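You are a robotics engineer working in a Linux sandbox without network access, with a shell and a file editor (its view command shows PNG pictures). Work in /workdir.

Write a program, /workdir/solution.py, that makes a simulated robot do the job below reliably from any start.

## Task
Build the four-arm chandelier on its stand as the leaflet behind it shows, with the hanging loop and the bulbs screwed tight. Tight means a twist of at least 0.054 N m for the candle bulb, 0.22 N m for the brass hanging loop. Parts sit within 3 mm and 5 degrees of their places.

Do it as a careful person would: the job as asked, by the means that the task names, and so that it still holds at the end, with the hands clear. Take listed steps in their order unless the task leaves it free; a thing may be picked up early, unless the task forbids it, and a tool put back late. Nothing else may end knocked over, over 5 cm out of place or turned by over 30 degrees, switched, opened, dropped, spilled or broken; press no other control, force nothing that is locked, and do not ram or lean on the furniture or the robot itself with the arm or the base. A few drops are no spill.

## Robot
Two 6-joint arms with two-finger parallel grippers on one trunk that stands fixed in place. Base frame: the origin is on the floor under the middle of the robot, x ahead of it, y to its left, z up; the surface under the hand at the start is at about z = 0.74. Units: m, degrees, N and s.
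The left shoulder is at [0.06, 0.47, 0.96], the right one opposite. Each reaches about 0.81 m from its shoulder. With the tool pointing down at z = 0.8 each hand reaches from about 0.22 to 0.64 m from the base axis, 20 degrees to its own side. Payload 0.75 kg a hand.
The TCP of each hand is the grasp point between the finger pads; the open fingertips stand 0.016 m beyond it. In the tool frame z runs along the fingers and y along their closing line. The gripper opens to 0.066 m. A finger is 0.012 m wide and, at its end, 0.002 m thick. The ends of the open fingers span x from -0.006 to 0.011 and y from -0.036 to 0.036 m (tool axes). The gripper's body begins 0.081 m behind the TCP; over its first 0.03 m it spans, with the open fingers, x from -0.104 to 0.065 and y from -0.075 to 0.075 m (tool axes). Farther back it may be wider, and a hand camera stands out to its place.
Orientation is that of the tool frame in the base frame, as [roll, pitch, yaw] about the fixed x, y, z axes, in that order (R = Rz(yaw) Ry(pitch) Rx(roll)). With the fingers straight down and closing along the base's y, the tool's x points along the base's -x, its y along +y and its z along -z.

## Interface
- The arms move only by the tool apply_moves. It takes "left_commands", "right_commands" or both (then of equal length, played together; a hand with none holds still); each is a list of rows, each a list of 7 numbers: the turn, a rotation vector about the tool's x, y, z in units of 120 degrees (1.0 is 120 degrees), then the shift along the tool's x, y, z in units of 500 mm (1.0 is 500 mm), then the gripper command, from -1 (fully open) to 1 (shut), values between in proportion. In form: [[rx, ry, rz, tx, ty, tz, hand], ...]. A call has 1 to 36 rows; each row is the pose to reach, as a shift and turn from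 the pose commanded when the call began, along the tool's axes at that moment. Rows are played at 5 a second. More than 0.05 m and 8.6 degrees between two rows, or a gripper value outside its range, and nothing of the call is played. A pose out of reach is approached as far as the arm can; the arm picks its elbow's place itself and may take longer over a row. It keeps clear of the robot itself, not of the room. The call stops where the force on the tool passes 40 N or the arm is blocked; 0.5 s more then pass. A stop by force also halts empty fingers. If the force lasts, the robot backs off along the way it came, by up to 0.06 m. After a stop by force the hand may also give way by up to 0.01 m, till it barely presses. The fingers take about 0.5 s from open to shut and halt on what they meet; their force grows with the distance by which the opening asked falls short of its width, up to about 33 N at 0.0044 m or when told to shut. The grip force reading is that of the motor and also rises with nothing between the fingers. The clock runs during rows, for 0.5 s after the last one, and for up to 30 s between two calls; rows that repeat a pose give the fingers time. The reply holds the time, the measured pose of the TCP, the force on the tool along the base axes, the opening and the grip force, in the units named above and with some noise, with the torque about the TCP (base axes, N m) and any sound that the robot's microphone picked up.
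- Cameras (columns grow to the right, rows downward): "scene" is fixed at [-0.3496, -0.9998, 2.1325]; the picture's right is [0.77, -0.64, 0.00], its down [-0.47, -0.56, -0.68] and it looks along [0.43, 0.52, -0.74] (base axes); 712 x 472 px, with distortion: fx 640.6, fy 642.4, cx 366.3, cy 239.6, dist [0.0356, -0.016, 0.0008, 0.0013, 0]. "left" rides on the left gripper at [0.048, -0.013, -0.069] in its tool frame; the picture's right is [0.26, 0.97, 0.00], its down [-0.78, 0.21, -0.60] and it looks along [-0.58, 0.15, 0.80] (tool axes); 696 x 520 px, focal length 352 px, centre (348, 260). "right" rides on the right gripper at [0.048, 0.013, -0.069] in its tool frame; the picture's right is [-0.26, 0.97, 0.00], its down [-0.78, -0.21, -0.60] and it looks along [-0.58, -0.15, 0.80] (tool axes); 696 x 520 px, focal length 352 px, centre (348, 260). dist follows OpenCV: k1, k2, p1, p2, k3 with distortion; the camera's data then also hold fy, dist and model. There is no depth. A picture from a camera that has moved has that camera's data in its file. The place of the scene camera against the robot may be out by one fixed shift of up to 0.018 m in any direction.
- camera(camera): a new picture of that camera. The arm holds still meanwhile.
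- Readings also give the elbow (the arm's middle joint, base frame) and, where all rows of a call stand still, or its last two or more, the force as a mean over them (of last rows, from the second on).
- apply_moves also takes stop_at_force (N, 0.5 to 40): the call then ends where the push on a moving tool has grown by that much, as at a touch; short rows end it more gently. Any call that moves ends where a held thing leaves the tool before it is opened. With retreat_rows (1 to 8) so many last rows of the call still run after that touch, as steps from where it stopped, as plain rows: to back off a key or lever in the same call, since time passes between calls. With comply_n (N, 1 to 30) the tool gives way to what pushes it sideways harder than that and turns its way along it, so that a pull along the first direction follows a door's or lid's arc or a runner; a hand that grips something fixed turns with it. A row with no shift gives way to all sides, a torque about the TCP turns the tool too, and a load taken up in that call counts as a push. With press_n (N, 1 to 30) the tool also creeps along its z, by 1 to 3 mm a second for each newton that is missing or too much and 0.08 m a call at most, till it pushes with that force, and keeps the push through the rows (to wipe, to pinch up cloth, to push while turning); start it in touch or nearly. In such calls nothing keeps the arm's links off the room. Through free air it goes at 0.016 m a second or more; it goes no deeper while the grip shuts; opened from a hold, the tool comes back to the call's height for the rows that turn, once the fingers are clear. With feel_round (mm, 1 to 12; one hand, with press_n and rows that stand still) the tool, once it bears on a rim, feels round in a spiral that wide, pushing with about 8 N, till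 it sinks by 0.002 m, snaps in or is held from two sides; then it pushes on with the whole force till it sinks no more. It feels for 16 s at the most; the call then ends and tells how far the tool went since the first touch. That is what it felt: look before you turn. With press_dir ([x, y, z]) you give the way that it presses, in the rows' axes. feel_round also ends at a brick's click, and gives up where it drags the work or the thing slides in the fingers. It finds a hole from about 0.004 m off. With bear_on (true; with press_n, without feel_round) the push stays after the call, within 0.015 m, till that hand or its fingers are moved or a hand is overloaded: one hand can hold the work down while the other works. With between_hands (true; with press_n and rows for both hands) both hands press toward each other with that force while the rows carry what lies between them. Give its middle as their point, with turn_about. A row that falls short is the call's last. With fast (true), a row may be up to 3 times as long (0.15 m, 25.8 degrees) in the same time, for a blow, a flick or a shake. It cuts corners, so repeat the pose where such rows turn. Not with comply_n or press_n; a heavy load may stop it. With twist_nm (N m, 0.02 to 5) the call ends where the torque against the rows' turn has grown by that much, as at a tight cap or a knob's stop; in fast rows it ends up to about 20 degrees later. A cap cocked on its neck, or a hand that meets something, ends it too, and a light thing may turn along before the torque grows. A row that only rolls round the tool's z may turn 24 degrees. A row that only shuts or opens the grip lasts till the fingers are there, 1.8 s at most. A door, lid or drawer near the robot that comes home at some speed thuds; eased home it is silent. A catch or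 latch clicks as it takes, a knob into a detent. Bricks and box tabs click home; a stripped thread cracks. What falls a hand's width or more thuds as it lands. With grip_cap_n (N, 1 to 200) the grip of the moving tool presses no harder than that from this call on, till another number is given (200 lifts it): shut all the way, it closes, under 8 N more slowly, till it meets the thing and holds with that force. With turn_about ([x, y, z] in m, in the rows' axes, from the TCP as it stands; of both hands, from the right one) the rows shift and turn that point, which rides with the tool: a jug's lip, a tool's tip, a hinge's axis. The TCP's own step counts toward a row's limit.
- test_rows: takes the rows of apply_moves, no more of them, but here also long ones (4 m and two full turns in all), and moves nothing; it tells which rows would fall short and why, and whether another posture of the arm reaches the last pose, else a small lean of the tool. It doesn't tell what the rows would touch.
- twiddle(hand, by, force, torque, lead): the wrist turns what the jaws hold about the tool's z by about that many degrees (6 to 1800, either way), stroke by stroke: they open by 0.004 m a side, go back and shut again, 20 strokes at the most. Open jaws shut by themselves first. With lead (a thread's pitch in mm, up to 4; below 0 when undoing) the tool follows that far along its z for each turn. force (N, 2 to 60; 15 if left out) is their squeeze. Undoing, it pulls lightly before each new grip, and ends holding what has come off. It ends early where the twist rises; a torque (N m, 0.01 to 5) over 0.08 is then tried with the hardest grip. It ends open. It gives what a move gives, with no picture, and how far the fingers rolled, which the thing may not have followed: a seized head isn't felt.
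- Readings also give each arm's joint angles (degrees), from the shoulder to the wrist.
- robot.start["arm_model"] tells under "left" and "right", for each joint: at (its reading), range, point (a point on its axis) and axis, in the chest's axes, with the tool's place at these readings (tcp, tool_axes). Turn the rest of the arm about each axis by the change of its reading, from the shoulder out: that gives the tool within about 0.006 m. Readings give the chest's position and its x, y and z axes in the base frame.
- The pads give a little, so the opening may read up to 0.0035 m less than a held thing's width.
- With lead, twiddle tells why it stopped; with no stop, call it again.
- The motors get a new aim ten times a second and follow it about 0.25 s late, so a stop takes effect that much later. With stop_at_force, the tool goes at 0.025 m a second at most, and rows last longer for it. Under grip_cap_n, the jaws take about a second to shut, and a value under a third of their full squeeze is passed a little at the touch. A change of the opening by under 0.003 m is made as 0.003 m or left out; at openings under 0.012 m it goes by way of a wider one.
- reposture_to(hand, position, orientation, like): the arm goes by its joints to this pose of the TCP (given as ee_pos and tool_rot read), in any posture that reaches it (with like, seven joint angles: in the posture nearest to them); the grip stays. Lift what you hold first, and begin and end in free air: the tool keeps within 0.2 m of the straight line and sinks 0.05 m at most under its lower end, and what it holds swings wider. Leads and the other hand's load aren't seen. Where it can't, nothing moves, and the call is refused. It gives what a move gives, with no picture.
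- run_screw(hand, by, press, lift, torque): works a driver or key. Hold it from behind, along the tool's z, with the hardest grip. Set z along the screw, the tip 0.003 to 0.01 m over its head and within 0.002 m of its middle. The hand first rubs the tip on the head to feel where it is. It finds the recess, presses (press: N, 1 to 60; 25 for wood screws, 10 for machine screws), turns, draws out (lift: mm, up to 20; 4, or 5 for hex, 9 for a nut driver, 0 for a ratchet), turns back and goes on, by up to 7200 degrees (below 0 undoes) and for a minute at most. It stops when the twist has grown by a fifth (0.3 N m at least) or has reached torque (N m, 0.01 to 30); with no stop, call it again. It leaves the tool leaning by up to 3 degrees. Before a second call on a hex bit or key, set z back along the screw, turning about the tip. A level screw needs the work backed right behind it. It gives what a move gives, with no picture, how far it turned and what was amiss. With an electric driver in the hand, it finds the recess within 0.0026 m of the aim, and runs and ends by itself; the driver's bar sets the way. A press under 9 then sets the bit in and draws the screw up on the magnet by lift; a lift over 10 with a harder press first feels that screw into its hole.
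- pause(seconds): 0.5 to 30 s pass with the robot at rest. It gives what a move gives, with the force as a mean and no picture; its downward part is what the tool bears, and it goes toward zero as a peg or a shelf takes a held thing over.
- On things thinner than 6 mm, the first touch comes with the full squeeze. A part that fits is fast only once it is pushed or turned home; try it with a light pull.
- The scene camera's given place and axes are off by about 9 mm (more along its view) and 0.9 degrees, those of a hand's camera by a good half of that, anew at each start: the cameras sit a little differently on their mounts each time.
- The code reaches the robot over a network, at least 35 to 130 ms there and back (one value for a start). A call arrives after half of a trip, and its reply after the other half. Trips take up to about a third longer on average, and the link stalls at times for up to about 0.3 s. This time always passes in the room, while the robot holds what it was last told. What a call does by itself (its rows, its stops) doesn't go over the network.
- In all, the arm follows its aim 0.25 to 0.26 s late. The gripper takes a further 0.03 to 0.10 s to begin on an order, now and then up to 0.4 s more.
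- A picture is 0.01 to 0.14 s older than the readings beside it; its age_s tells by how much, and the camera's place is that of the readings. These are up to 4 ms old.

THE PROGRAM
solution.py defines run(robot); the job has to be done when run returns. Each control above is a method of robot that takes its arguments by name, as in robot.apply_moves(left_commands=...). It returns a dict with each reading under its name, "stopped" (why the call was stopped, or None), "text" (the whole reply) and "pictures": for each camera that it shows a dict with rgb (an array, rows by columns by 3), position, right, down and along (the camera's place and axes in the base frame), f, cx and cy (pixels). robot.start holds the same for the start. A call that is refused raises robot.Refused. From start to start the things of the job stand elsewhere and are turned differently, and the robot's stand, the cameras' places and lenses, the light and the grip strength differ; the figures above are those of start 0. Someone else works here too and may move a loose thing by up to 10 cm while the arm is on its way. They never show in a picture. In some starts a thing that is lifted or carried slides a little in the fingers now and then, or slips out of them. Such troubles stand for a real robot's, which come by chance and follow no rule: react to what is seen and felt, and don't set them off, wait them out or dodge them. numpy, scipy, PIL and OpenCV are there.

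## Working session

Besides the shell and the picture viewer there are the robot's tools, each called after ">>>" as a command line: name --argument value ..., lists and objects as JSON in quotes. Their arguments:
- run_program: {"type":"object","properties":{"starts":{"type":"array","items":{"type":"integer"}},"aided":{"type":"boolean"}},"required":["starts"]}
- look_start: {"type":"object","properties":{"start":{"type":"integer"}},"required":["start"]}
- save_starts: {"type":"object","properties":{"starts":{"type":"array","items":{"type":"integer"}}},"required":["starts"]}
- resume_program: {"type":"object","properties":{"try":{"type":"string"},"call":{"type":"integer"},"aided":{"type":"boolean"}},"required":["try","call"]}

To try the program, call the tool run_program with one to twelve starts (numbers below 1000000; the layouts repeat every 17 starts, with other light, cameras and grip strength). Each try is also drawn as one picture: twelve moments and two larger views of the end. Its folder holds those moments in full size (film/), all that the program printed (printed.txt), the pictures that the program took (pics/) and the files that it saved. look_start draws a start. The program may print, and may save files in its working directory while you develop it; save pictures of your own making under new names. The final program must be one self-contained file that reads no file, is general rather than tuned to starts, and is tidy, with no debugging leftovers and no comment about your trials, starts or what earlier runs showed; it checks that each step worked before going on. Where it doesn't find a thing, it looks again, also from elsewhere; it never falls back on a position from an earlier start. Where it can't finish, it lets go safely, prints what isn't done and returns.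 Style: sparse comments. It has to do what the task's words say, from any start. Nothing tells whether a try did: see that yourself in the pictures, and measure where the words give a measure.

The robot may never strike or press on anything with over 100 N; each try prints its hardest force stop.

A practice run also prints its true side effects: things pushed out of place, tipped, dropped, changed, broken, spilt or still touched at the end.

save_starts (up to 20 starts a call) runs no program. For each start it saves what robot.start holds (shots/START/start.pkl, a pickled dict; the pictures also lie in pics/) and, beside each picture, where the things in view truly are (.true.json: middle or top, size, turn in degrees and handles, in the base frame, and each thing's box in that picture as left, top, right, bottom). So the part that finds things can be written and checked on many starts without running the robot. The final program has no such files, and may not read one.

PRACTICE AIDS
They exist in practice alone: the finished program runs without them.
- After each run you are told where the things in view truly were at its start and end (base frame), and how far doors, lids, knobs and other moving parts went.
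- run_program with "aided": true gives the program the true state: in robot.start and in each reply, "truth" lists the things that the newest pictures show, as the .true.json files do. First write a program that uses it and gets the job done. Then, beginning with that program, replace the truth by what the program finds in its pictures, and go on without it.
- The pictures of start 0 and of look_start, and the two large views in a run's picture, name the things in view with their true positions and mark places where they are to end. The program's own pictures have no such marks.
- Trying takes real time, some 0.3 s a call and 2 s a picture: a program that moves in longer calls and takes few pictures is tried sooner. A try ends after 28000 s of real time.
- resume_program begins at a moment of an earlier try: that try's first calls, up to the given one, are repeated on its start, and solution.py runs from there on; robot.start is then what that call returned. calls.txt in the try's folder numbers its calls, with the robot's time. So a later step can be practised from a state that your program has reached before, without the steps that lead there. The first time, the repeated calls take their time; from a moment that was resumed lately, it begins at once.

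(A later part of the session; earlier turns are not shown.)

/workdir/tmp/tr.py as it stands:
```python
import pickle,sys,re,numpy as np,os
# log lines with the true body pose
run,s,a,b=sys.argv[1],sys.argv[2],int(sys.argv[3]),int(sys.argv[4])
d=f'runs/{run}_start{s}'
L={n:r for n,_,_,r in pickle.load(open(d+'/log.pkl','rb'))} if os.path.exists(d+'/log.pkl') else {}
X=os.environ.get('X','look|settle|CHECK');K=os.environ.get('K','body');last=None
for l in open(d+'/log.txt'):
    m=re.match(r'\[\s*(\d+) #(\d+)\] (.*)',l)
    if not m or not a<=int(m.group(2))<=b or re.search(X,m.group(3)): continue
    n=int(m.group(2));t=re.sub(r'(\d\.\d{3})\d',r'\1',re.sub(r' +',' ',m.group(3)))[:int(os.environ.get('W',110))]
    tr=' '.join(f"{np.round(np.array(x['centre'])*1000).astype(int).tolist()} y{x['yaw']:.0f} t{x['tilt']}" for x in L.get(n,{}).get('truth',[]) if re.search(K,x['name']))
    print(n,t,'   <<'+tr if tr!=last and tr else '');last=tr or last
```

```bash
cd /workdir; cat dev/s50_find.py; ls runs/029_start118 | grep -v "^[bv]_" | tr '\n' ' '
```

```text
# ---------------------------------------------------------------- finding things

WOOD, GREEN = np.array([0.13, 0.24]), np.array([-0.14, 0.04])


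def tints(view):
    """Logarithms of red to green, green to blue, and of the brightness."""
    r, g, b = np.log(cv2.GaussianBlur(view.rgb, (0, 0), 1).astype(np.float32) + 8).transpose(2, 0, 1)
    return np.dstack([r - g, g - b, g])


def colour_cast(views):
    """The shift of tint that lays the commonest colours on those of the tray and the table."""
    pixels = np.vstack([tints(v)[::3, ::3].reshape(-1, 3) for v in views])
    counts = np.histogram2d(*pixels[pixels[:, 2] > 4.2, :2].T, 200, [(-0.5, 0.5)] * 2)[0]
    counts = ndimage.gaussian_filter(counts, 2)
    shifts = np.indices((49, 49)).reshape(2, -1).T - 24
    score = np.prod([counts[tuple((shifts + int(100) + (c * 200).astype(int)).T)] for c in (WOOD, GREEN)], axis=0)
    return shifts[score.argmax()] / 200


def near(tint, centre, widths):
    return np.exp(-0.5 * (((tint[..., :2] - centre) / widths) ** 2).sum(-1)).astype(np.float32)


def tray_hint(view, tray):
    """Scores a guess by wood inside the tray's rim and the table's green outside."""
    tint = tints(view)[..., :2] - view.hand.cast
    wood = cv2.GaussianBlur(near(tint, WOOD, (0.04, 0.05)) - near(tint, GREEN, (0.05, 0.04)), (0, 0), 2)
    grid = np.mgrid[-0.19:0.2:0.02, -0.47:0.48:0.02, 0:1].reshape(3, -1).T
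    depth = (tray.shape.high[:2] - np.abs(grid[:, :2])).min(1)
    X = apply(tray.pose(), grid[depth < 0.06])
    sign = np.sign(depth[depth < 0.06]).astype(np.float32)
    return lambda project: (lambda u: 2 * (view.sample(wood, u) * view.holds(u) * sign).mean(1))(project(X))


def ramp(x, low, high):
    return np.clip((x - low) / (high - low), 0, 1)


def paints(view):
    """For each paint, how much every second pixel looks like it."""
    tint = tints(view)[::2, ::2] - [*view.hand.cast, 0]
    red, yellow, light = tint.transpose(2, 0, 1)
    wood = near(tint, WOOD, (0.03, 0.04)) > 0.5
    light = light - (np.median(light[wood]) if wood.sum() > 500 else 5.1)
    white = ramp(-np.abs(red - 0.01), -0.08, -0.05) * ramp(-np.abs(yellow - 0.06), -0.18, -0.13) * ramp(light, -0.6, -0.3)
    glare = np.maximum(ramp(light, 0.25, 0.4), view.rgb[::2, ::2, 1] > 250)
    brass = np.maximum(ramp(yellow - 0.5 * red, 0.24, 0.36) * ramp(red, -0.1, -0.02), 0.8 * glare)
    black = ramp(-light, 0.6, 0.9)
    paper = cv2.morphologyEx(1.0 * (np.abs(red) < 0.07) * (light > 0.12), cv2.MORPH_CLOSE, np.ones((9, 9)))
    ivory = ramp(-np.abs(red - 0.015), -0.1, -0.07) * ramp(-np.abs(yellow - 0.1), -0.22, -0.17)
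    return {"white": white, "ivory": ivory, "paper": paper, "brass": brass, "arm": np.maximum(brass, black),
            "body": np.max([brass, black, ramp(red - 0.3 * yellow, 0.1, 0.15)], axis=0),
            "teal": ramp(-red, 0.25, 0.4) * ramp(-yellow, -0.2, -0.1),
            "amber": ramp(red, 0.2, 0.32) * ramp(yellow, 0.5, 0.8)}


def sphere(count):
    z = np.linspace(-1, 1, count + 2)[1:-1]
    angle = np.arange(count) * np.pi * (3 - 5 ** 0.5)
    return np.c_[np.cos(angle) * np.sqrt(1 - z * z), np.sin(angle) * np.sqrt(1 - z * z), z]


SIGHTS = sphere(160)


@lru_cache(None)
def stencil(kind, sight):
    """Edge points, their normals and points within the outline, as seen from one side."""
    shape, way = SHAPES[kind], SIGHTS[sight]
    eye, across = shape.middle + 0.3 * way, np.linalg.svd(way[None])[2][1:].T
    X, N = shape.contour(eye)
    keep = spaced(X @ across + 0.3, N @ across, shape.reach / 25)
    keep = keep[~hidden(X[keep], eye, [shape.distance])]
    edges = farthest(np.c_[X[keep], N[keep] * 2 * MM], 80)
    skin = shape.skin[np.argsort(-shape.skin @ way)]
    skin = skin[spaced(skin @ across + 0.3, np.ones((len(skin), 2)), shape.reach / 20)]
    margin = cKDTree(X[keep] @ across).query(skin @ across)[0]
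    return edges[:, :3], edges[:, 3:], farthest(skin[margin >= np.median(margin)], 24)


@lru_cache(None)
def rests(kind):
    """The ways in which a part can lie on level ground, standing first."""
    shape, rng, found = SHAPES[kind], np.random.default_rng(0), [ry(1.0 if kind == "arm" else 0)]
    arms = shape.hull - shape.skin.mean(0)
    for R in LYING[kind]:
        for size in np.geomspace(6, 0.3, 12):
            tries = Rotation.from_rotvec(rng.normal(size=(40, 3)) * [1, 1, 0] * size * DEG).as_matrix() @ R
            R = max([R, *tries], key=lambda R: (arms @ R[2]).min())
        found.append(R)
    return found


class Finder:
    """Looks for parts in a set of views whose cameras are known."""
    STEP = 5 * MM

    def __init__(self, world, views):
        self.world, self.views = world, views
        self.cameras = [world.tray.pose() @ v.over_tray for v in views]
        self.paints = [{name: (255 * p).astype(np.uint8) for name, p in paints(v).items()} for v in views]
        self.free = [self.beside_fingers(v, c) for v, c in zip(views, self.cameras)]
        if world.leaflet is None:
            world.leaflet = self.leaflet()
        for k, free in enumerate(self.free):
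            free[self.sheet(k, world.leaflet) > 0] = 0
        for thing in world.things(world.tray):
            self.cover(thing)

    @staticmethod
    def beside_fingers(view, camera):
        pixels = np.mgrid[:view.size[1]:4, :view.size[0]:4][::-1].transpose(1, 2, 0)
        rays = np.insert((pixels - view.centre) / view.f, 2, 1, axis=2)
        fingers = view.fingers()
        free = np.min([fingers(apply(camera, rays * depth)) for depth in np.arange(0.012, 0.11, 0.004)], axis=0) > MM
        return free.repeat(2, 0).repeat(2, 1).astype(np.uint8)

    def sheet(self, k, T):
        corners = LEAFLET.middle + LEAFLET.half * [[-1, -1, -1], [-1, 1, -1], [-1, 1, 1], [-1, -1, 1]]
        u, depth = self.views[k].project(self.cameras[k], apply(T, corners))
        mask = np.zeros_like(self.free[k])
        return cv2.fillPoly(mask, [(u * 8).astype(np.int32)], 255, cv2.LINE_AA, 4) if depth.min() > 0.02 else mask

    def leaflet(self):
        papers = [(p["paper"] / np.float32(128) - 1) * free for p, free in zip(self.paints, self.free)]

        def standing(p):
            return self.world.tray.pose() @ pose((p[0], p[1], TABLE - TRAY), rz(p[2] * 100) @ ry(p[3] * 100))

        def cost(p):
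            return -sum((self.sheet(k, standing(p)) * paper).sum() for k, paper in enumerate(papers))

        best = min(([0.23, y, 0, 0.25] for y in np.arange(-0.2, 0.2, 0.05)), key=cost)
        for _ in range(2):
            simplex = np.vstack([best, best + 0.03 * np.eye(4)])
            best = minimize(cost, best, method="Nelder-Mead", options={"initial_simplex": simplex, "maxfev": 150}).x
        return standing(best)

    def cover(self, thing):
        for view, camera, free in zip(self.views, self.cameras, self.free):
            u, depth = view.project(camera, apply(thing.pose(), thing.shape.skin))
            u, depth = u[view.holds(u, 0)], depth[view.holds(u, 0)]
            if len(u):
                mask = np.zeros_like(free)
                mask[tuple((u[:, ::-1] / 2).astype(int).T)] = 1
                size = int(min(2 * MM * view.f / np.median(depth), 15))
                free[cv2.morphologyEx(mask, cv2.MORPH_CLOSE, np.ones((size | 1,) * 2, np.uint8)) > 0] = 0

    def read(self, k, image, u):
        at = (np.clip(u, 0, self.views[k].size - 2) / 2 + 0.25).astype(int)
        return image[at[..., 1], at[..., 0]] * self.views[k].holds(u)

    def painted(self, kind, X, size=3):
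        """How well all views agree that the part's paint is at these points."""
        seen, total = 0, 0.2
        for k, view in enumerate(self.views):
            u = view.project(self.cameras[k], X)[0]
            free = self.read(k, self.free[k], u)
            paint = cv2.blur(cv2.dilate(self.paints[k][PAINT[kind]] * self.free[k], np.ones((size, size))), (size, size))
            seen, total = seen + free * self.read(k, paint, u) / 255, total + free
        return seen / total

    def likeness(self, kind, poses, blur=None):
        """Scores poses by paint, and by edges within blur of the outline's if that is given."""
        middles = poses[:, :3, :3] @ SHAPES[kind].middle + poses[:, :3, 3]
        sums = np.zeros((4, len(poses)))
        for k, (view, camera) in enumerate(zip(self.views, self.cameras)):
            u, depth = view.project(camera, middles)
            shown = np.flatnonzero(view.holds(u, -20) & (depth > 0.03))
            if not len(shown):
                continue
            T, weight = poses[shown], np.minimum(0.35 / depth[shown], 1.5) ** 2
            sights = (np.einsum("ni,nij->nj", camera[:3, 3] - middles[shown], T[:, :3, :3]) @ SIGHTS.T).argmax(1)
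            used, index = np.unique(sights, return_inverse=True)
            edges, normals, faces = (np.array(a) for a in zip(*[stencil(kind, s) for s in used]))
            turns = T[:, :3, :3].transpose(0, 2, 1)
            u = view.project(camera, faces[index] @ turns + T[:, None, :3, 3])[0]
            free = self.read(k, self.free[k], u)
            sums[:2, shown] += weight * np.mean([free * self.read(k, self.paints[k][PAINT[kind]], u) / 255, free], axis=2)
            if blur:
                u, depth = view.project(camera, edges[index] @ turns + T[:, None, :3, 3])
                gaps = view.gaps(u, normals[index] @ (turns @ camera[:3, :2]))
                free = self.read(k, self.free[k], u)
                close = np.exp(-0.5 * gaps ** 2 / (0.9 ** 2 + (blur * view.f / np.maximum(depth, 0.03)) ** 2))
                sums[2:, shown] += weight * np.mean([free * close, free], axis=2)
        paint, edges = sums[0::2] / (sums[1::2] + 0.15)
        return edges * ramp(paint, -0.2, 0.8) if blur else paint

    def grounded(self, kind, turns, points):
        """Poses with the part's core over these points and its lowest point on the tray or the table."""
        poses = np.tile(np.eye(4), (len(points), 1, 1))
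        poses[:, :3, :3], poses[:, :3, 3] = turns, points - turns @ (np.array(CORE[kind]) * MM)
        for T in np.array_split(poses, len(poses) // 2000 + 1):
            X = SHAPES[kind].hull @ T[:, :3, :3].transpose(0, 2, 1) + T[:, None, :3, 3]
            T[:, 2, 3] += (self.world.ground(X) - X[..., 2]).max(1)
        return poses

    def guesses(self, kind, rest, grid):
        core = rest[2] @ (np.array(CORE[kind]) * MM) - (SHAPES[kind].hull @ rest[2]).min()
        grid = grid + UP * (self.world.ground(grid) + core - grid[:, 2])[:, None]
        paint = self.painted(kind, grid)
        grid = grid[np.argsort(-paint)[:min((paint > 0.45).sum(), 1200)]]
        period = SYMMETRY.get(kind, 0) if abs(rest[2, 2]) > 0.99 else 180 if kind == "sleeve" else 360
        yaws = np.arange(0, max(period, 1), 7.5 if kind in ("arm", "body") else 15)
        inside, outward = self.world.tray_edge(grid)
        brink, level = np.abs(inside) < SHAPES[kind].reach, np.ones(len(grid), bool)
        attitudes = [(level, np.eye(3), rest)]
        if kind == "arm" and rest[2, 2] > 0.99:
            attitudes += [(brink, np.eye(3), ry(tilt)) for tilt in (-9, 13)]
        elif kind != "body":
            brink &= (inside < 4 * MM) | (kind == "arm")
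            attitudes += [(brink, Rotation.from_rotvec(np.cross(UP, outward[brink]) * tilt * DEG).as_matrix(), rest)
                          for tilt in (11, 22, 33) if brink.any()]
        poses = [self.grounded(kind, tilts @ rz(yaw) @ R, grid[chosen]) for (chosen, tilts, R), yaw in product(attitudes, yaws)
                 if chosen.any()]
        return np.vstack([np.zeros((0, 4, 4))] + [T[self.likeness(kind, T) > 0.5] for T in poses])

    def refined(self, kind, T):
        rng, middle = np.random.default_rng(0), SHAPES[kind].middle
        for size in (1, 0.6, 0.35):
            twists = rng.normal(size=(120, 6)) * spread((3, 3, 1), (3, 3, 6)) * size
            twists[0] = 0
            poses = np.tile(T, (120, 1, 1))
            poses[:, :3, :3] = Rotation.from_rotvec(twists[:, 3:]).as_matrix() @ T[:3, :3]
            poses[:, :3, 3] = apply(T, middle) + twists[:, :3] - poses[:, :3, :3] @ middle
            scores = self.likeness(kind, poses, 1.5 * MM * size)
            T = poses[scores.argmax()]
        return T

    def polished(self, kind, start):
        """The pose fitted to the edges in all views, and how well it fits."""
        T, prior = start, np.diag(spread(3, 4) ** -2)
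        for widths in ((2.5, 2, 1.5), (1.5, 1.3)):
            outlines = [(Outline(v, SHAPES[kind], T, self.world.things(), c), c) for v, c in zip(self.views, self.cameras)]
            outlines = [(o, c) for o, c in outlines if len(o) >= 10]
            for width in widths:
                H, b = prior, -prior @ twist_between(start, T)
                for outline, camera in outlines:
                    rows, offsets, weights = outline.measure(camera, T, width)
                    rows = rows @ about(T[:3, 3])
                    H, b = H + rows.T @ (rows * weights[:, None]), b + rows.T @ (weights * offsets)
                T = nudged(T, np.linalg.solve(H, b))
        support = sum(len(o) * o.support(c, T) for o, c in outlines) / (sum(len(o) for o, _ in outlines) + 10)
        if kind in ("pan", "plate"):
            bore = self.painted(kind, apply(T, Lathe.ring(12) * 7.6 * MM + UP * (11 if kind == "plate" else 1.5) * MM), 1)
            support += (bore.mean() - 0.6) * (0.25 if kind == "plate" else -0.25)
        return support * ramp(self.likeness(kind, T[None])[0], -0.2, 0.75), T

    def turned(self, T):
        """The body's pose, turned from its former heading till its slots and the arms in them lie on edges."""
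        body, slots = self.world.body, Shape(*SHAPES["body"].solids[1:])
        poses = pose(T[:3, 3], rz(heading(body.value[:, 0]) + np.arange(-45, 45, 1.5)))
        arms = [part for part in self.world.parts if part.parent is body and part.kind == "arm" and part.known]
        score = sum(self.likeness("arm", poses @ arm.value, 2 * MM) for arm in arms) + np.zeros(len(poses))
        for k, (view, camera) in enumerate(zip(self.views, self.cameras)):
            X = apply(poses, slots.points)
            u, depth = view.project(camera, X)
            along = unit(view.project(camera, X + slots.tangents @ poses[:, :3, :3].swapaxes(1, 2) * MM)[0] - u)
            gaps = view.gaps(u, along[..., ::-1] * [1, -1]) * depth / view.f
            score += (np.exp(-0.5 * (gaps / (1.5 * MM)) ** 2) * self.read(k, self.free[k], u)).mean(1) / len(self.views)
        return poses[score.argmax()]

    def oddness(self, kind, rest, T):
        """How unlikely an attitude is: lying, overturned, or tipped with nothing to tip over."""
        inside = self.world.tray_edge(apply(T, SHAPES[kind].middle))[0]
        brink = -SHAPES[kind].reach < inside < (SHAPES[kind].reach if kind == "arm" else 6 * MM)
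        lying = (0.2 if kind in RIVALS else 0.04) * (rest[2, 2] < 0.99)
        return lying + 0.15 * ramp(abs(lean(T) - lean(rest)), 6, 14) * (not brink)

    def lead(self, kind, T, score):
        """By how much a part's score beats that of the kind which looks like it, in the same place."""
        other = RIVALS[kind]
        return score - self.polished(other, self.refined(other, T))[0] - (0.07 if kind == "plate" else -0.09)

    def candidates(self, kind, attitudes, grid, count):
        """Scores and poses of the best fitting places."""
        found = []
        for rest in rests(kind)[attitudes]:
            poses = self.guesses(kind, rest, grid)
            scores = np.concatenate([self.likeness(kind, T, 2.2 * MM) for T in np.array_split(poses, len(poses) // 2000 + 1)])
            middles = poses[:, :3, :3] @ SHAPES[kind].middle + poses[:, :3, 3]
            for _ in range(count):
                if scores.max(initial=0) > 0.3:
                    best = scores.argmax()
                    T = self.refined(kind, poses[best])
                    score, T = self.polished(kind, self.turned(T) if kind == "body" else T)
                    if kind in RIVALS and score > 0.4:
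                        score *= self.lead(kind, T, score) > 0
                    found.append((score - self.oddness(kind, rest, T), T, kind))
                    scores[norm(middles - middles[best]) < min(0.8 * SHAPES[kind].reach, 0.025)] = 0
        return found

    def vacant(self, kind, T):
        X = apply(T, SHAPES[kind].skin[::3])
        return all(np.mean(placed(t.shape, t.pose())(X) < 1.5 * MM) < 0.2 for t in self.world.things(self.world.tray))

    def stand(self, thing, T):
        """Takes a found pose over; what is nearly upright on the ground stands on it."""
        ground = self.world.ground(T[:3, 3])
        if lean(T) < 5 and abs(T[2, 3] - ground) < 3 * MM and thing.kind != "arm":
            loose = 0.1 if thing.kind == "body" else 1
            thing.put(pose((*T[:2, 3], ground), rz(heading(T[:, 0]))), spread((1.5, 1.5, 0.6 * loose), (loose, loose, 2)))
        else:
            X = apply(T, thing.shape.hull)
            sunk = (self.world.ground(X) - X[:, 2]).max()
            thing.put(shifted(T, UP * sunk * (abs(sunk) < 4 * MM)), spread((1.5, 1.5, 1), 2))

    def find(self, things, grid):
        """Gives the best fitting poses over the grid to those of the things that have none."""
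        for group in (("body",), ("baluster", "bead"), ("plate", "pan"), ("arm",), ("bulb", "sleeve"), ("loop",)):
            pool = []
            for attitudes, enough in ((slice(1), 0.62), (slice(1, None), 0.45), (slice(None), 0.42)):
                missing = [t for t in things if t.kind in group and not t.known]
                for kind in dict.fromkeys(t.kind for t in missing):
                    pool += self.candidates(kind, attitudes, grid, len(missing) + 3)
                if DEBUG and missing: print('  ',group,enough,[(k[:3],round(float(s),2),round(lean(T)),*(T[:2,3]*1000).astype(int).tolist()) for s,T,k in sorted(pool,key=lambda e:-e[0]) if s>.3])
                for score, T, kind in sorted(pool, key=lambda entry: -entry[0]):
                    thing = next((t for t in missing if t.kind == kind and not t.known), None)
                    if thing and score > enough and self.vacant(kind, T):
                        self.stand(thing, T)
                        thing.score=score
                        self.cover(thing)
calls.txt cp_100.pkl cp_113.pkl cp_130.pkl cp_152.pkl cp_162.pkl cp_176.pkl cp_199.pkl cp_207.pkl cp_218.pkl cp_241.pkl cp_254.pkl cp_271.pkl cp_292.pkl cp_294.pkl cp_301.pkl cp_308.pkl cp_349.pkl cp_361.pkl cp_373.pkl cp_381.pkl cp_400.pkl cp_408.pkl cp_415.pkl cp_423.pkl cp_483.pkl cp_496.pkl cp_503.pkl cp_518.pkl cp_525.pkl cp_536.pkl cp_546.pkl cp_560.pkl cp_577.pkl cp_58.pkl cp_583.pkl cp_589.pkl cp_595.pkl cp_601.pkl cp_607.pkl cp_61.pkl cp_613.pkl cp_619.pkl cp_77.pkl film film.png log.pkl log.pks log.txt pics printed.txt solution.py 
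```

```bash
cd /workdir; for s in 105:745:843 110:772:862; do IFS=: read a b c <<<"$s"; echo == $a; K='zzz' W=120 X='look|CHECK|watch|locate|  step' python tmp/tr.py 029 $a $b $c | cut -c1-130 | awk '/settle/{n++; if(n>2) next} !/settle/{if(n>2) print "   (" n " settles)"; n=0} {print}' | head -48; done; grep STOP runs/029_start105/log.txt runs/029_start114/log.txt runs/029_start118/log.txt | grep -v twist_nm | cut -c1-200
```

```text
== 105
745 plan bulb right cost 9.074 take 0.000 grip 7 put 
748 grasp bulb support 0.924 moved [-0.1 -0.2 0. -0. -0. 0.1] 
750  settle [ 0.427 -0.01 0.108] q [ 0.01 -0.09 0.15 -0.06 -0.31 -0.05] 
751 shut 0.000 width 0.033 for 0.035 
753 deliver bulb right 9.026 put 
758  settle [0.924 0.887 0.264] q [ 0.02 0.07 -0.19 0.13 0.01 -0.05] 
759  settle [ 0.364 -0.166 0.962] q [ 0.04 0.08 -0.35 -0.14 0.42 -0.02] 
   (7 settles)
765 probe bulb 0 miss 0.003 depth 0.012 off [-0.001 -0.001] w 0.000 
766 sunk bulb 0.879 depth 0.012 droop 0.080 off [-0.001 -0.001] w 0.000 
767 down bulb height -0.000 drop 0 
770 rests bulb 0.929 [ 0.1 -0.4 0.1 -0.2 0.1 0. ] 
770 plan bulb right cost 9.075 take 0.000 grip 7 put 
772 grasp bulb support 0.972 moved [ 0.4 0.2 -0.4 -0.1 0.2 -0. ] 
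774  settle [1.266 0.752 0.93 ] q [ 0.06 -0.09 -0.03 0.01 -0.27 -0.02] 
775  settle [ 0.417 -0.317 1.338] q [ 0.03 -0.17 0.02 -0.22 -0.01 -0.05] 
776 shut 0.001 width 0.033 for 0.035 
778 deliver bulb right 0.635 fit 
784  settle [-0.031 0.017 -2.777] q [ 0. 0.84 -1.08 -0. 0.63 0.23] 
785  settle [-0.502 0.645 -0.599] q [ 0.01 0.27 -0.4 0.15 0.21 -0.12] 
   (7 settles)
791 probe bulb 0 miss 0.005 depth 0.003 off [-0.002 0.001] w 0.000 
792 sunk bulb 0.805 depth 0.002 droop 0.365 off [-0.002 0.002] w 0.000 
796  settle [ 0.72 0.092 -2.552] q [ 0.02 0.72 -0.88 -0.16 0.39 0.36] 
797  settle [-1.478 0.395 -2.754] q [ 0.09 -0.13 0.79 0.1 -0.42 -0.27] 
   (6 settles)
802 probe bulb 1 miss 0.002 depth 0.008 off [ 0. -0.] w 0.000 
803 sunk bulb 0.865 depth 0.008 droop -0.759 off [-0. 0.] w 0.000 
804 down bulb height 0.002 drop 0 
808  settle [0.331 0.263 0.922] q [ 0.03 -0.1 0.02 -0.11 -0.12 0.24] 
811 STOP apply_moves {'twist_nm': 0.06} stopped in row 11 (right hand): the force on the tool passed its limit at 40 N (the  
811 stroke 0 turned 479.725 twist -0.023 free False off [-4.245 -1.097 0.395] 
824  settle [-1.48 -1.011 -7.059] q [-0.06 0.35 0.69 0.27 -0.18 -0.19] 
825  settle [-0.011 0.097 -2.919] q [-0.01 0.47 -0.32 0.05 0.22 0.28] 
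   (7 settles)
833 stroke 1 turned 792.112 twist 0.022 free True off [ 0.18 0.874 -1.661] 
838 STOP apply_moves {'twist_nm': 0.06} stopped in row 33 (right hand): the torque grew by the amount asked; the commanded p 
838 stroke 2 turned 1056.461 twist -0.043 free False off [ 0.149 -0.197 1.569] 
== 110
772 plan bulb right cost 0.510 take 0.000 grip 7 fit 
775 grasp bulb support 0.966 moved [ 0.1 0. 0. 0. 0. -0. ] 
777  settle [2.562 0.764 3.942] q [ 0.07 -0.41 -0.04 -0.09 -0.38 0.19] 
778  settle [-0.997 -0.198 -2.326] q [-0.02 0.27 -0.05 0.05 0.15 0.04] 
   (7 settles)
784 shut 0.002 width 0.033 for 0.035 
786 deliver bulb right 3.568 put 
791  settle [ 0.689 -0.088 0.391] q [ 0.09 0.03 -0.14 -0.26 0.03 -0.06] 
792  settle [0.493 0.493 2.603] q [ 0.16 0.02 -0.58 -0.27 0.71 -0. ] 
   (7 settles)
798 probe bulb 0 miss 0.001 depth 0.010 off [-0.001 -0.001] w 0.000 
799 sunk bulb 0.898 depth 0.010 droop -0.007 off [-0. -0.] w 0.000 
800 down bulb height -0.000 drop 0 
803 rests bulb 0.968 [ 0.5 0.2 0. -0.2 0.5 0. ] 
803 plan bulb right cost 0.610 take 0.000 grip 7 fit 
805 grasp bulb support 0.897 moved [-0.2 -0.1 -0. -0.1 -0.2 0. ] 
807  settle [-0.292 0.27 -0.046] q [ 0.06 0.02 -0.02 -0.09 0.09 0.12] 
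808 shut 0.000 width 0.033 for 0.035 
810 deliver bulb right 0.482 fit 
815  settle [-0.436 0.026 -1.112] q [-0.01 0.17 -0.11 0.11 0.12 -0. ] 
816  settle [ 0.579 0.895 -0.445] q [ 0.02 0.41 -0.68 0.01 0.25 0.01] 
   (7 settles)
822 probe bulb 0 miss 0.003 depth 0.008 off [0. 0.001] w 0.000 
823 sunk bulb 0.861 depth 0.009 droop 0.341 off [0.001 0. ] w 0.000 
824 down bulb height 0.002 drop 0 
828  settle [0.218 0.017 1.669] q [ 0. -0.1 -0.13 -0.05 0.1 0.01] 
829  settle [-0.273 0.617 2.266] q [ 0.07 -0.18 -0.1 -0.01 0.05 -0.03] 
   (7 settles)
837 stroke 0 turned 600.281 twist 0.074 free True off [2.011 0.1 1.099] 
839  settle [-0.783 0.514 -2.006] q [ 0.11 0.56 -0.65 -0.05 0.61 -0.03] 
840  settle [-1.177 -0.765 1.362] q [-0.01 -0.69 1.02 0.12 -0.5 -0.12] 
   (7 settles)
848 stroke 1 turned 912.540 twist 0.047 free True off [ 0.737 0.34 -6.801] 
850  settle [ 0.728 0.037 -2.544] q [-0.11 0.5 -0.44 0.16 0.21 -0.16] 
851  settle [-0.954 0.626 -0.862] q [ 0.18 0.24 -0.28 -0.17 0.3 0.33] 
   (3 settles)
857 STOP apply_moves {'twist_nm': 0.06} stopped in row 7 (right hand): the torque grew by the amount asked; the commanded po 
857 stroke 2 turned 1083.090 twist -0.004 free False off [ 2.104 -1.735 -4.772] 
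runs/029_start114/log.txt:[ 112 #44] STOP apply_moves {} stopped in row 26 (right hand): the force on the tool passed its limit at 40 N (the readings are from after the stop); the commanded pose is no
runs/029_start118/log.txt:[ 128 #60] STOP apply_moves {} stopped in row 14 (right hand): the force on the tool passed its limit at 40 N (the readings are from after the stop); the commanded pose is no
```

```bash
cd /workdir; sed -n 1,400p dev/s40_world.py | awk '/^class Thing/,/^class Limb/' | head -90; awk '/^class World/,0' dev/s40_world.py
```

```text
class Thing:
    """A pose in the frame of its parent: the base (None), a hand or another thing."""
    changed = staticmethod(nudged)

    def __init__(self, belief, kind):
        self.belief, self.kind, self.shape = belief, kind, SHAPES[kind]
        self.ids = belief.join(self, 6)
        self.parent, self.value = None, np.eye(4)
        self.known, self.last, self.confirmed = False, None, False

    def put(self, T, deviations, parent=None):
        self.parent, self.value, self.known = parent, T, True
        self.belief.blur(self.ids, deviations, keep=0)

    def loosen(self, deviations, pivot=None):
        """Allows for a shift and a turn about a point of the parent's frame."""
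        A = about(np.zeros(3) if pivot is None else pivot - self.value[:3, 3]) * deviations
        self.belief.cov[np.ix_(self.ids, self.ids)] += A @ A.T

    def lose(self):
        self.last, self.known = self.middle(), False

    def carriers(self):
        """The thing and those on which it rides."""
        return [self] + (self.parent.carriers() if isinstance(self.parent, Thing) else [])

    def pose(self):
        return self.parent.pose() @ self.value if self.parent else self.value

    def jacobian(self):
        J = self.parent.jacobian().copy() if self.parent else np.zeros((6, Belief.SIZE))
        J[:, self.ids] = about(self.pose()[:3, 3], self.parent.pose()[:3, :3] if self.parent else np.eye(3))
        return J

    def attach(self, parent):
        """Changes the parent and keeps both the pose and what is known about it."""
        T, J = self.pose(), self.jacobian()
        self.parent, self.value = parent, inv(parent.pose()) @ T if parent else T
        new = self.jacobian()
        own = new[:, self.ids].copy()
        new[:, self.ids] = 0
        A = np.eye(Belief.SIZE)
        A[self.ids] = np.linalg.solve(own, J - new)
        self.belief.cov = A @ self.belief.cov @ A.T

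    def middle(self):
        return apply(self.pose(), self.shape.middle)


class Limb:
class World:
    def __init__(self):
        self.belief = Belief()
        self.tray = Thing(self.belief, "tray")
        self.parts = [Thing(self.belief, kind) for kind, count in COUNTS.items() for _ in range(count)]
        self.body, self.leaflet = self.parts[0], None

    def things(self, *but):
        return [t for t in [self.tray] + self.parts if all(c.known for c in t.carriers()) and t not in but]

    def obstacles(self, *but):
        """The known things, and a lost chandelier where it was last seen."""
        lost = not self.body.known and self.body.last is not None
        return self.things(*but) + [t for t in self.parts if lost and t not in but and self.body in t.carriers()
                                    and (t.known or t is self.body)]

    def tray_edge(self, X):
        """How far points lie within the tray's nearest edge, and the way out over it."""
        local = apply(inv(self.tray.pose()), X)[..., :2]
        depth = self.tray.shape.high[:2] - np.abs(local)
        return depth.min(-1), (np.sign(local) * (depth == depth.min(-1)[..., None])) @ self.tray.pose()[:3, :2].T

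    def ground(self, X):
        local = apply(inv(self.tray.pose()), X)[..., :2]
        return np.where((np.abs(local) < self.tray.shape.high[:2]).all(-1), TRAY, TABLE)

    def absorb(self, view, hint=None):
        """Corrects the belief by one picture."""
        hand, belief = view.hand, self.belief
        now, (hand.q, hand.width) = (hand.q, hand.width), (view.q, view.width)
        hand.fade()
        before, tries = belief.state(), []
        for doubt in (0, 0.25):
            belief.restore(before)
            belief.blur(hand.ids[:12], hand.PRIOR[:12] * doubt)
            self.correct(view, hint)
            agreement = view.agreement([t for t in self.things() if t.parent is not hand], 100)
            tries.append((agreement - doubt / 4, belief.state(), view.outlines, view.support))
            if agreement > 0.55 or agreement == UNSEEN:
                break
        _, best, view.outlines, view.support = max(tries, key=lambda entry: entry[0])
        belief.restore(best)
        view.over_tray = inv(self.tray.pose()) @ view.camera()
        hand.q, hand.width = now

    def spot(self, view, thing, plays, pivot=None, witnesses=None):
        """Takes a picture in, giving a thing more and more play until it fits; says how well it does."""
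        view.hand.fade()
        before, tries = self.belief.state(), []
        for k, play in enumerate(plays):
            self.belief.restore(before)
            thing.loosen(play, pivot)
            self.absorb(view)
            agreement = view.agreement(witnesses or [thing])
            tries.append((agreement - 0.06 * k, agreement, self.belief.state(), view.outlines, view.support))
            if agreement > 0.55 or agreement == UNSEEN:
                break
        _, agreement, best, view.outlines, view.support = max(tries, key=lambda entry: entry[0])
        self.belief.restore(best)
        return agreement

    def correct(self, view, extra):
        hand, belief = view.hand, self.belief
        saved, change = belief.saved(), np.zeros(Belief.SIZE)
        cov = belief.cov.copy()
        fingers = [Finger(hand, 1), Finger(hand, -1)] if hand.width > 0.06 else []
        things = fingers + self.things()

        def outline(thing):
            return Outline(view, thing.shape, thing.pose(), [] if thing in fingers else self.things(thing))

        outlines = {t: o for t in things for o in [outline(t)] if len(o) >= 10}
        relative = {t: t.jacobian() - hand.camera_jacobian() for t in things}

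        def doubt(thing):
            rows = outlines[thing].seen(hand.camera(), thing.pose())[3]
            return np.sqrt(np.mean((rows @ relative[thing] @ cov @ relative[thing].T * rows).sum(1)))

        def align(mover, group, extra):
            nonlocal change, cov
            J = relative[mover]
            X, n = (np.vstack(v) for v in zip(*[outlines[t].seen(hand.camera(), t.pose())[:3:2] for t in group]))
            S = J @ cov @ J.T
            twist = search(view, hand.camera(), X, n, S, extra, 3000 if extra else 500)
            gain = cov @ J.T @ np.linalg.pinv(S, 1e-12)
            change, cov = change + gain @ twist, cov - 0.999 * gain @ J @ cov
            belief.move(saved, change)

        def unsure(thing):
            scales = np.repeat([1, thing.shape.reach / 3], 3)
            return isinstance(thing.parent, Limb) or np.diag(cov)[thing.ids] @ scales ** 2 > (2 * MM) ** 2

        groups = {mover: [] for mover in things}
        for thing in outlines:
            groups[fingers[0] if thing in fingers else next(filter(unsure, thing.carriers()), self.tray)].append(thing)
        for mover, group in groups.items():
            if group and max(map(doubt, group)) > 2.5:
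                align(mover, group, extra if mover is self.tray else None)
                outlines.update({t: o for t in group for o in [outline(t)] if len(o) >= 10})

        used = dict(outlines)
        for width in (3, 2.5, 2, 1.5, 1.3, 1.3):
            camera = hand.camera()
            H, b = np.zeros_like(cov), np.zeros(Belief.SIZE)
            for thing, edges in used.items():
                rows, offsets, weights = edges.measure(camera, thing.pose(), width)
                J = relative[thing]
                information = rows.T @ (rows * weights[:, None])
                H += J.T @ information @ J
                b += J.T @ (rows.T @ (weights * offsets) + information @ J @ change)
            cov = np.linalg.solve(np.eye(Belief.SIZE) + belief.cov @ H, belief.cov)
            change = cov @ b
            belief.move(saved, change)
            if width < 2:
                support = {t: o.support(hand.camera(), t.pose()) for t, o in outlines.items()}
                used = {t: o for t, o in outlines.items() if support[t] > 0.3}
        belief.cov = (cov + cov.T) / 2
        view.outlines, view.support = outlines, support
```

```bash
cd /workdir; cat tmp/c2.py; python tmp/c2.py 029_start118 57 62 | cut -c1-250; python tmp/c2.py 029_start114 42 46 | cut -c1-250; grep -n "" runs/029_start118/log.txt | sed -n '/#58\]/,/#62\]/p' | cut -c1-200 | head -20
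```

```text
import pickle,sys,numpy as np
L=pickle.load(open(f'/workdir/runs/{sys.argv[1]}/log.pkl','rb'))
for n,name,kw,r in L:
    if int(sys.argv[2])<=n<=int(sys.argv[3]):
        s=kw.get('camera') or kw.get('hand') or ('left' if 'left_commands' in kw else 'right')
        if name=='camera': print(n,name,s);continue
        print(n,name[:5],s,len(kw.get(s+'_commands',[])),np.round(r[s+'_ee_pos'],4),np.round(r[s+'_joint angles'],1).tolist(),'F',r[s+'_ft_force'],'M',r[s+'_wrist_torque'],'w',r[s+'_width'],(r['stopped'] or '')[:40],r.get('sound') or '')
57 apply left 5 [0.324  0.2046 0.8646] [44.1, 12.5, 0.0, 113.5, 2.6, 51.7, -134.4] F [0.1, -0.3, -8.5] M [-0.26, -0.29, -0.02] w 0.0301  
58 camera left
59 apply left 25 [0.2627 0.4137 1.0567] [12.7, -29.8, 0.0, 118.6, 3.0, 89.0, -1.9] F [8.3, -3.9, 3.9] M [-0.18, -0.37, 0.0] w 0.0301  
60 apply right 14 [ 0.337  -0.1024  0.9532] [52.0, 18.7, 0.0, 85.3, 2.4, 71.2, 54.3] F [6.2, 9.5, -1.6] M [0.25, -0.28, -0.02] w 0.02 stopped in row 14 (right hand): the forc 
61 apply right 5 [ 0.336  -0.1076  1.0199] [51.8, 14.4, 0.0, 79.0, 2.2, 79.8, 54.3] F [-1.7, -0.4, -9.5] M [0.29, -0.14, -0.01] w 0.0198  
62 repos right 0 [ 0.3364 -0.1077  1.0201] [51.8, 14.4, 0.0, 78.9, 2.1, 79.8, 54.3] F [1.8, 1.1, 0.0] M [0.13, -0.01, 0.03] w 0.0198  
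42 apply right 5 [ 0.4742 -0.5562  0.8093] [-13.9, 26.0, 0.0, 104.6, 6.3, 46.7, 124.3] F [-1.7, 0.4, -7.5] M [-0.02, -0.33, -0.04] w 0.0633  
43 camera right
44 apply right 26 [ 0.496  -0.0841  0.9636] [42.3, 33.1, 0.0, 62.3, -2.5, 64.2, 28.8] F [-7.7, -7.6, -3.6] M [0.19, -0.29, 0.04] w 0.0203 stopped in row 26 (right hand): the forc 
45 apply right 5 [ 0.4774 -0.0899  1.0246] [43.2, 27.0, 0.0, 61.3, -2.5, 69.5, 28.9] F [0.2, 1.1, -5.9] M [0.13, -0.29, 0.0] w 0.0202  
46 repos right 0 [ 0.4777 -0.0892  1.0253] [43.2, 26.9, 0.0, 61.3, -2.5, 69.3, 28.9] F [9.8, 9.5, 4.3] M [-0.29, 0.24, 0.0] w 0.0202  
110:[ 118 #58]    look 58 left tra0.67 arm0.87 pla0.46 bal0.92
111:[ 118 #58] rests arm 0.8744 [-0.9  0.6  1.3 -0.2 -1.   0.7]
112:[ 118 #58] CHECKPOINT body
113:[ 118 #58] berth [ 0.335 -0.137  0.752] from [ 0.325 -0.103  0.752] cost 1.3548
114:[ 118 #58] drag 0.0000 right 0.0000 turn 8.8529 yaw to be 5.5305
115:[ 128 #60] STOP apply_moves {} stopped in row 14 (right hand): the force on the tool passed its limit at 40 N (the readings are from after the stop); the commanded pose is now the measured one | t
116:[ 130 #61] PRINT Trying again: the way is blocked.
117:[ 130 #61] CHECKPOINT body
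118:[ 130 #61] berth [ 0.335 -0.137  0.752] from [ 0.325 -0.103  0.752] cost 1.3548
119:[ 130 #61] drag 0.0000 right 0.0000 turn 8.8529 yaw to be 5.5305
120:[ 133 #64]    look 64 right tra0.86 bod0.89 bal0.48 pan0.70 pan0.50 bul0.54
121:[ 133 #64] grasp body support 0.8907 moved [ 1.   1.1 -0.  -0.2  0.  -1.3]
122:[ 137 #66]      settle [-0.306 -0.159 -0.932] q [ 0.03  0.04  0.13 -0.04 -0.15  0.16]
123:[ 138 #67] shut 0.0010 width 0.0095 for 0.0098
124:[ 141 #68] lag [ 0.009 -0.012 -0.   ]
125:[ 159 #77]    look 73 right fin0.99 fin0.99 tra0.52 bea0.35 pan0.88 pan0.65 sle0.39
126:[ 159 #77]    look 75 right fin0.99 fin1.00 tra0.75 arm0.55 arm0.72 arm0.71 bal0.80 bea0.89 loo0.73 pan0.72 pan0.78 pan0.74 pan0.75 sle0.94
127:[ 159 #77]    look 77 right fin0.99 fin1.00 tra0.66 bea0.43 pan0.46 pan0.53 pan0.56 sle0.73 sle0.76 sle0.43 bul0.82 bul0.83
128:[ 159 #77]    look 73 right fin0.99 fin0.99 tra0.57 bod0.84 bea0.37 pan0.89 pan0.65 sle0.42
129:[ 159 #77]    look 75 right fin0.99 fin1.00 tra0.79 bod0.94 arm0.56 arm0.73 arm0.73 bal0.82 bea0.92 loo0.80 pan0.70 pan0.78 pan0.78 pan0.75 sle0.95
```

```bash
cd /workdir; cat dev/devrun.py; cat dev/ed.py; cat dev/mk.sh; grep -n "def wrap" -A3 dev/s00_head.py; grep -n "def rz" -A8 dev/s00_head.py; grep -n "def apply" -A4 dev/s00_head.py;  grep -n "def spread" -A4 dev/s*.py
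```

```text
import pickle,time,os,sys,traceback
class Tap:
    """dev: records calls"""
    def __init__(s,robot): s.r=robot;s.start=robot.start;s.log=[];s.n=0;s.Refused=robot.Refused;s.t=robot.start.get('t',0);s.pic=0;s.truth=None
    def __getattr__(s,name):
        if name.startswith('__'): raise AttributeError(name)
        f=getattr(s.r,name)
        def call(**kw):
            s.n+=1
            try: r=f(**kw)
            except s.Refused as e: note('REFUSED',name,str(e)[:300]);raise
            s.t=r.get('t',s.t)
            q={k:v for k,v in r.items() if k!='pictures'}
            q['pictures']={c:{k:v for k,v in p.items() if k!='rgb'} for c,p in r.get('pictures',{}).items()}
            if r.get('stopped') or 'as far as the arm' in r['text']: note('STOP',name,{k:v for k,v in kw.items() if 'commands' not in k},r.get('stopped'),'|',r['text'][:230].replace('\n',' '))
            if r.get('sound'): note('SOUND',r['sound'])
            with open('log.pks','ab') as h: pickle.dump((s.n,name,kw,q),h)
            s.pic+=name=='camera'
            if s.pic>CAP: s.pic=-9999;raise Enough
            return r
        return call
def fm(w):
    if isinstance(w,np.ndarray): return str(w.real.round(2) if w.dtype==complex else (w/U6).round(1) if w.shape==(6,) else w.round(4))
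    return f'{w:.4f}' if isinstance(w,float) else str(w)
TAP=None
def note(*w):
    with open("log.txt","a") as f: print(f"[{TAP.t:4.0f} #{TAP.n}]",*map(fm,w),file=f)
_print=print
def print(*w,**k):
    if 'file' not in k and TAP: note('PRINT',*w)
    if 'file' in k or not str(w[0]).startswith('Trying'): _print(*w,**k)
def show(t,T=None):
    sd=np.sqrt(np.diag(t.belief.cov)[t.ids])/U6
    return f"{t.kind} {(t.value[:3,3]*1000).round(1)} {(turn_vector(t.value[:3,:3])/DEG).round(1) if T is None else (twist_between(T,t.value)/U6).round(1)} sd {sd.round(1)}"
class _P(pickle.Pickler):
    def persistent_id(s,o): return 'robot' if isinstance(o,Tap) else ('shape',next(k for k,v in SHAPES.items() if v is o)) if isinstance(o,Shape) and o is not FINGERTIP else None
class _U(pickle.Unpickler):
    def persistent_load(s,p): return s.robot if p=='robot' else SHAPES[p[1]]
    def find_class(s,m,n): return globals()[n] if n in globals() and not m.startswith(('numpy','scipy','builtins')) else super().find_class(m,n)
def checkpoint(robot,state,name):
    sys.modules.setdefault(World.__module__,type(sys)('m')).__dict__.update(globals())
    with open(f'cp_{robot.n}.pkl','wb') as f: _P(f).dump((robot.n,state))
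    note('CHECKPOINT',name)
def restore(robot,path):
    with open(path,'rb') as f:
        u=_U(f);u.robot=robot;robot.n,state=u.load();return state
_look,_absorb=Hand.look,World.absorb
def look(self):
    v=_look(self);v.n=TAP.n;return v
Hand.look=look
def absorb(self,view,hint=None):
    if SNAP and not hasattr(view,'outlines'):
        sys.modules.setdefault(World.__module__,type(sys)('m')).__dict__.update(globals())
        with open(f'b_{view.n}.pkl','wb') as f: _P(f).dump((self,view.hand,view.q,view.width,cv2.imencode('.png',view.rgb,[cv2.IMWRITE_PNG_COMPRESSION,1])[1],view.f,view.centre))
    _absorb(self,view,hint)
    cv2.imwrite(f'v_{view.n}.jpg',drawn(view),[1,88])
    if VERBOSE: note('   look',view.n,view.hand.side,fmt({t:s for t,s in view.support.items() if len(view.outlines[t])>25}))
World.absorb=absorb
SNAP=VERBOSE=True
RESUME=None
CAP=290
STOP_AFTER=None
class Enough(Exception): pass
class DevJob(Job):
    def mount(self,kind):
        if STOP_AFTER and STOP_AFTER(self,kind): raise Enough
        checkpoint(TAP,self,f'mount {kind} {self.count(kind)}');super().mount(kind)
    def bring_body(self):
        checkpoint(TAP,self,'body');super().bring_body()
    def make_room(self):
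        checkpoint(TAP,self,'room');super().make_room();self.prepared=True
    def find(self,views,points):
        before=[p for p in self.world.parts if not p.known]
        super().find(views,points)
        for p in before: note('found' if p.known else 'MISSING',p.kind,*([p.pose()[:3,3],'lean',round(float(lean(p.pose())),1),'yaw',round(float(heading(p.pose()[:,0]))),'score',round(float(p.score),2)] if p.known else []))
def run(robot):
    global TAP
    TAP=Tap(robot);job=restore(TAP,RESUME) if RESUME else DevJob(TAP)
    try:
        try:
            if not getattr(job,'prepared',0): job.prepare()
            job.assemble()
        except (Hopeless,Trouble,robot.Refused) as trouble:
            print(f"Giving up: {trouble}.")
        checkpoint(TAP,job,'end');job.finish()
    except Enough: pass
    except Exception: traceback.print_exc(file=sys.stdout)
def sub(f,a,b,n=1):
    s=open(f).read();assert s.count(a)>=1,(f,a);open(f,'w').write(s.replace(a,b) if n==0 else s.replace(a,b,n))
def between(f,a,b,new):
    s=open(f).read();i=s.index(a);j=s.index(b,i) if b else len(s);open(f,'w').write(s[:i]+new+s[j:])
#!/bin/bash
cd /workdir; cat dev/s[0-9][0-9]_*.py > solution.py
if [ -n "$1" ]; then cat dev/devtools.py dev/devrun.py $1 >> solution.py; fi
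python -m py_compile solution.py
80:def wrap(angle, period=360.0):
81-    return (angle + period / 2) % period - period / 2
82-
83-
51:def apply(T, points):
52-    return points @ T[..., :3, :3].swapaxes(-1, -2) + (T[:3, 3] if T.ndim == 2 else T[..., None, :3, 3])
53-
54-
55-def nudged(T, twist):
dev/s40_world.py:8:def spread(shift, angle):
dev/s40_world.py-9-    """Standard deviations of a twist from mm and degrees, each one number or three."""
dev/s40_world.py-10-    return np.r_[np.broadcast_to(shift, 3) * MM, np.broadcast_to(angle, 3) * DEG]
dev/s40_world.py-11-
dev/s40_world.py-12-
```

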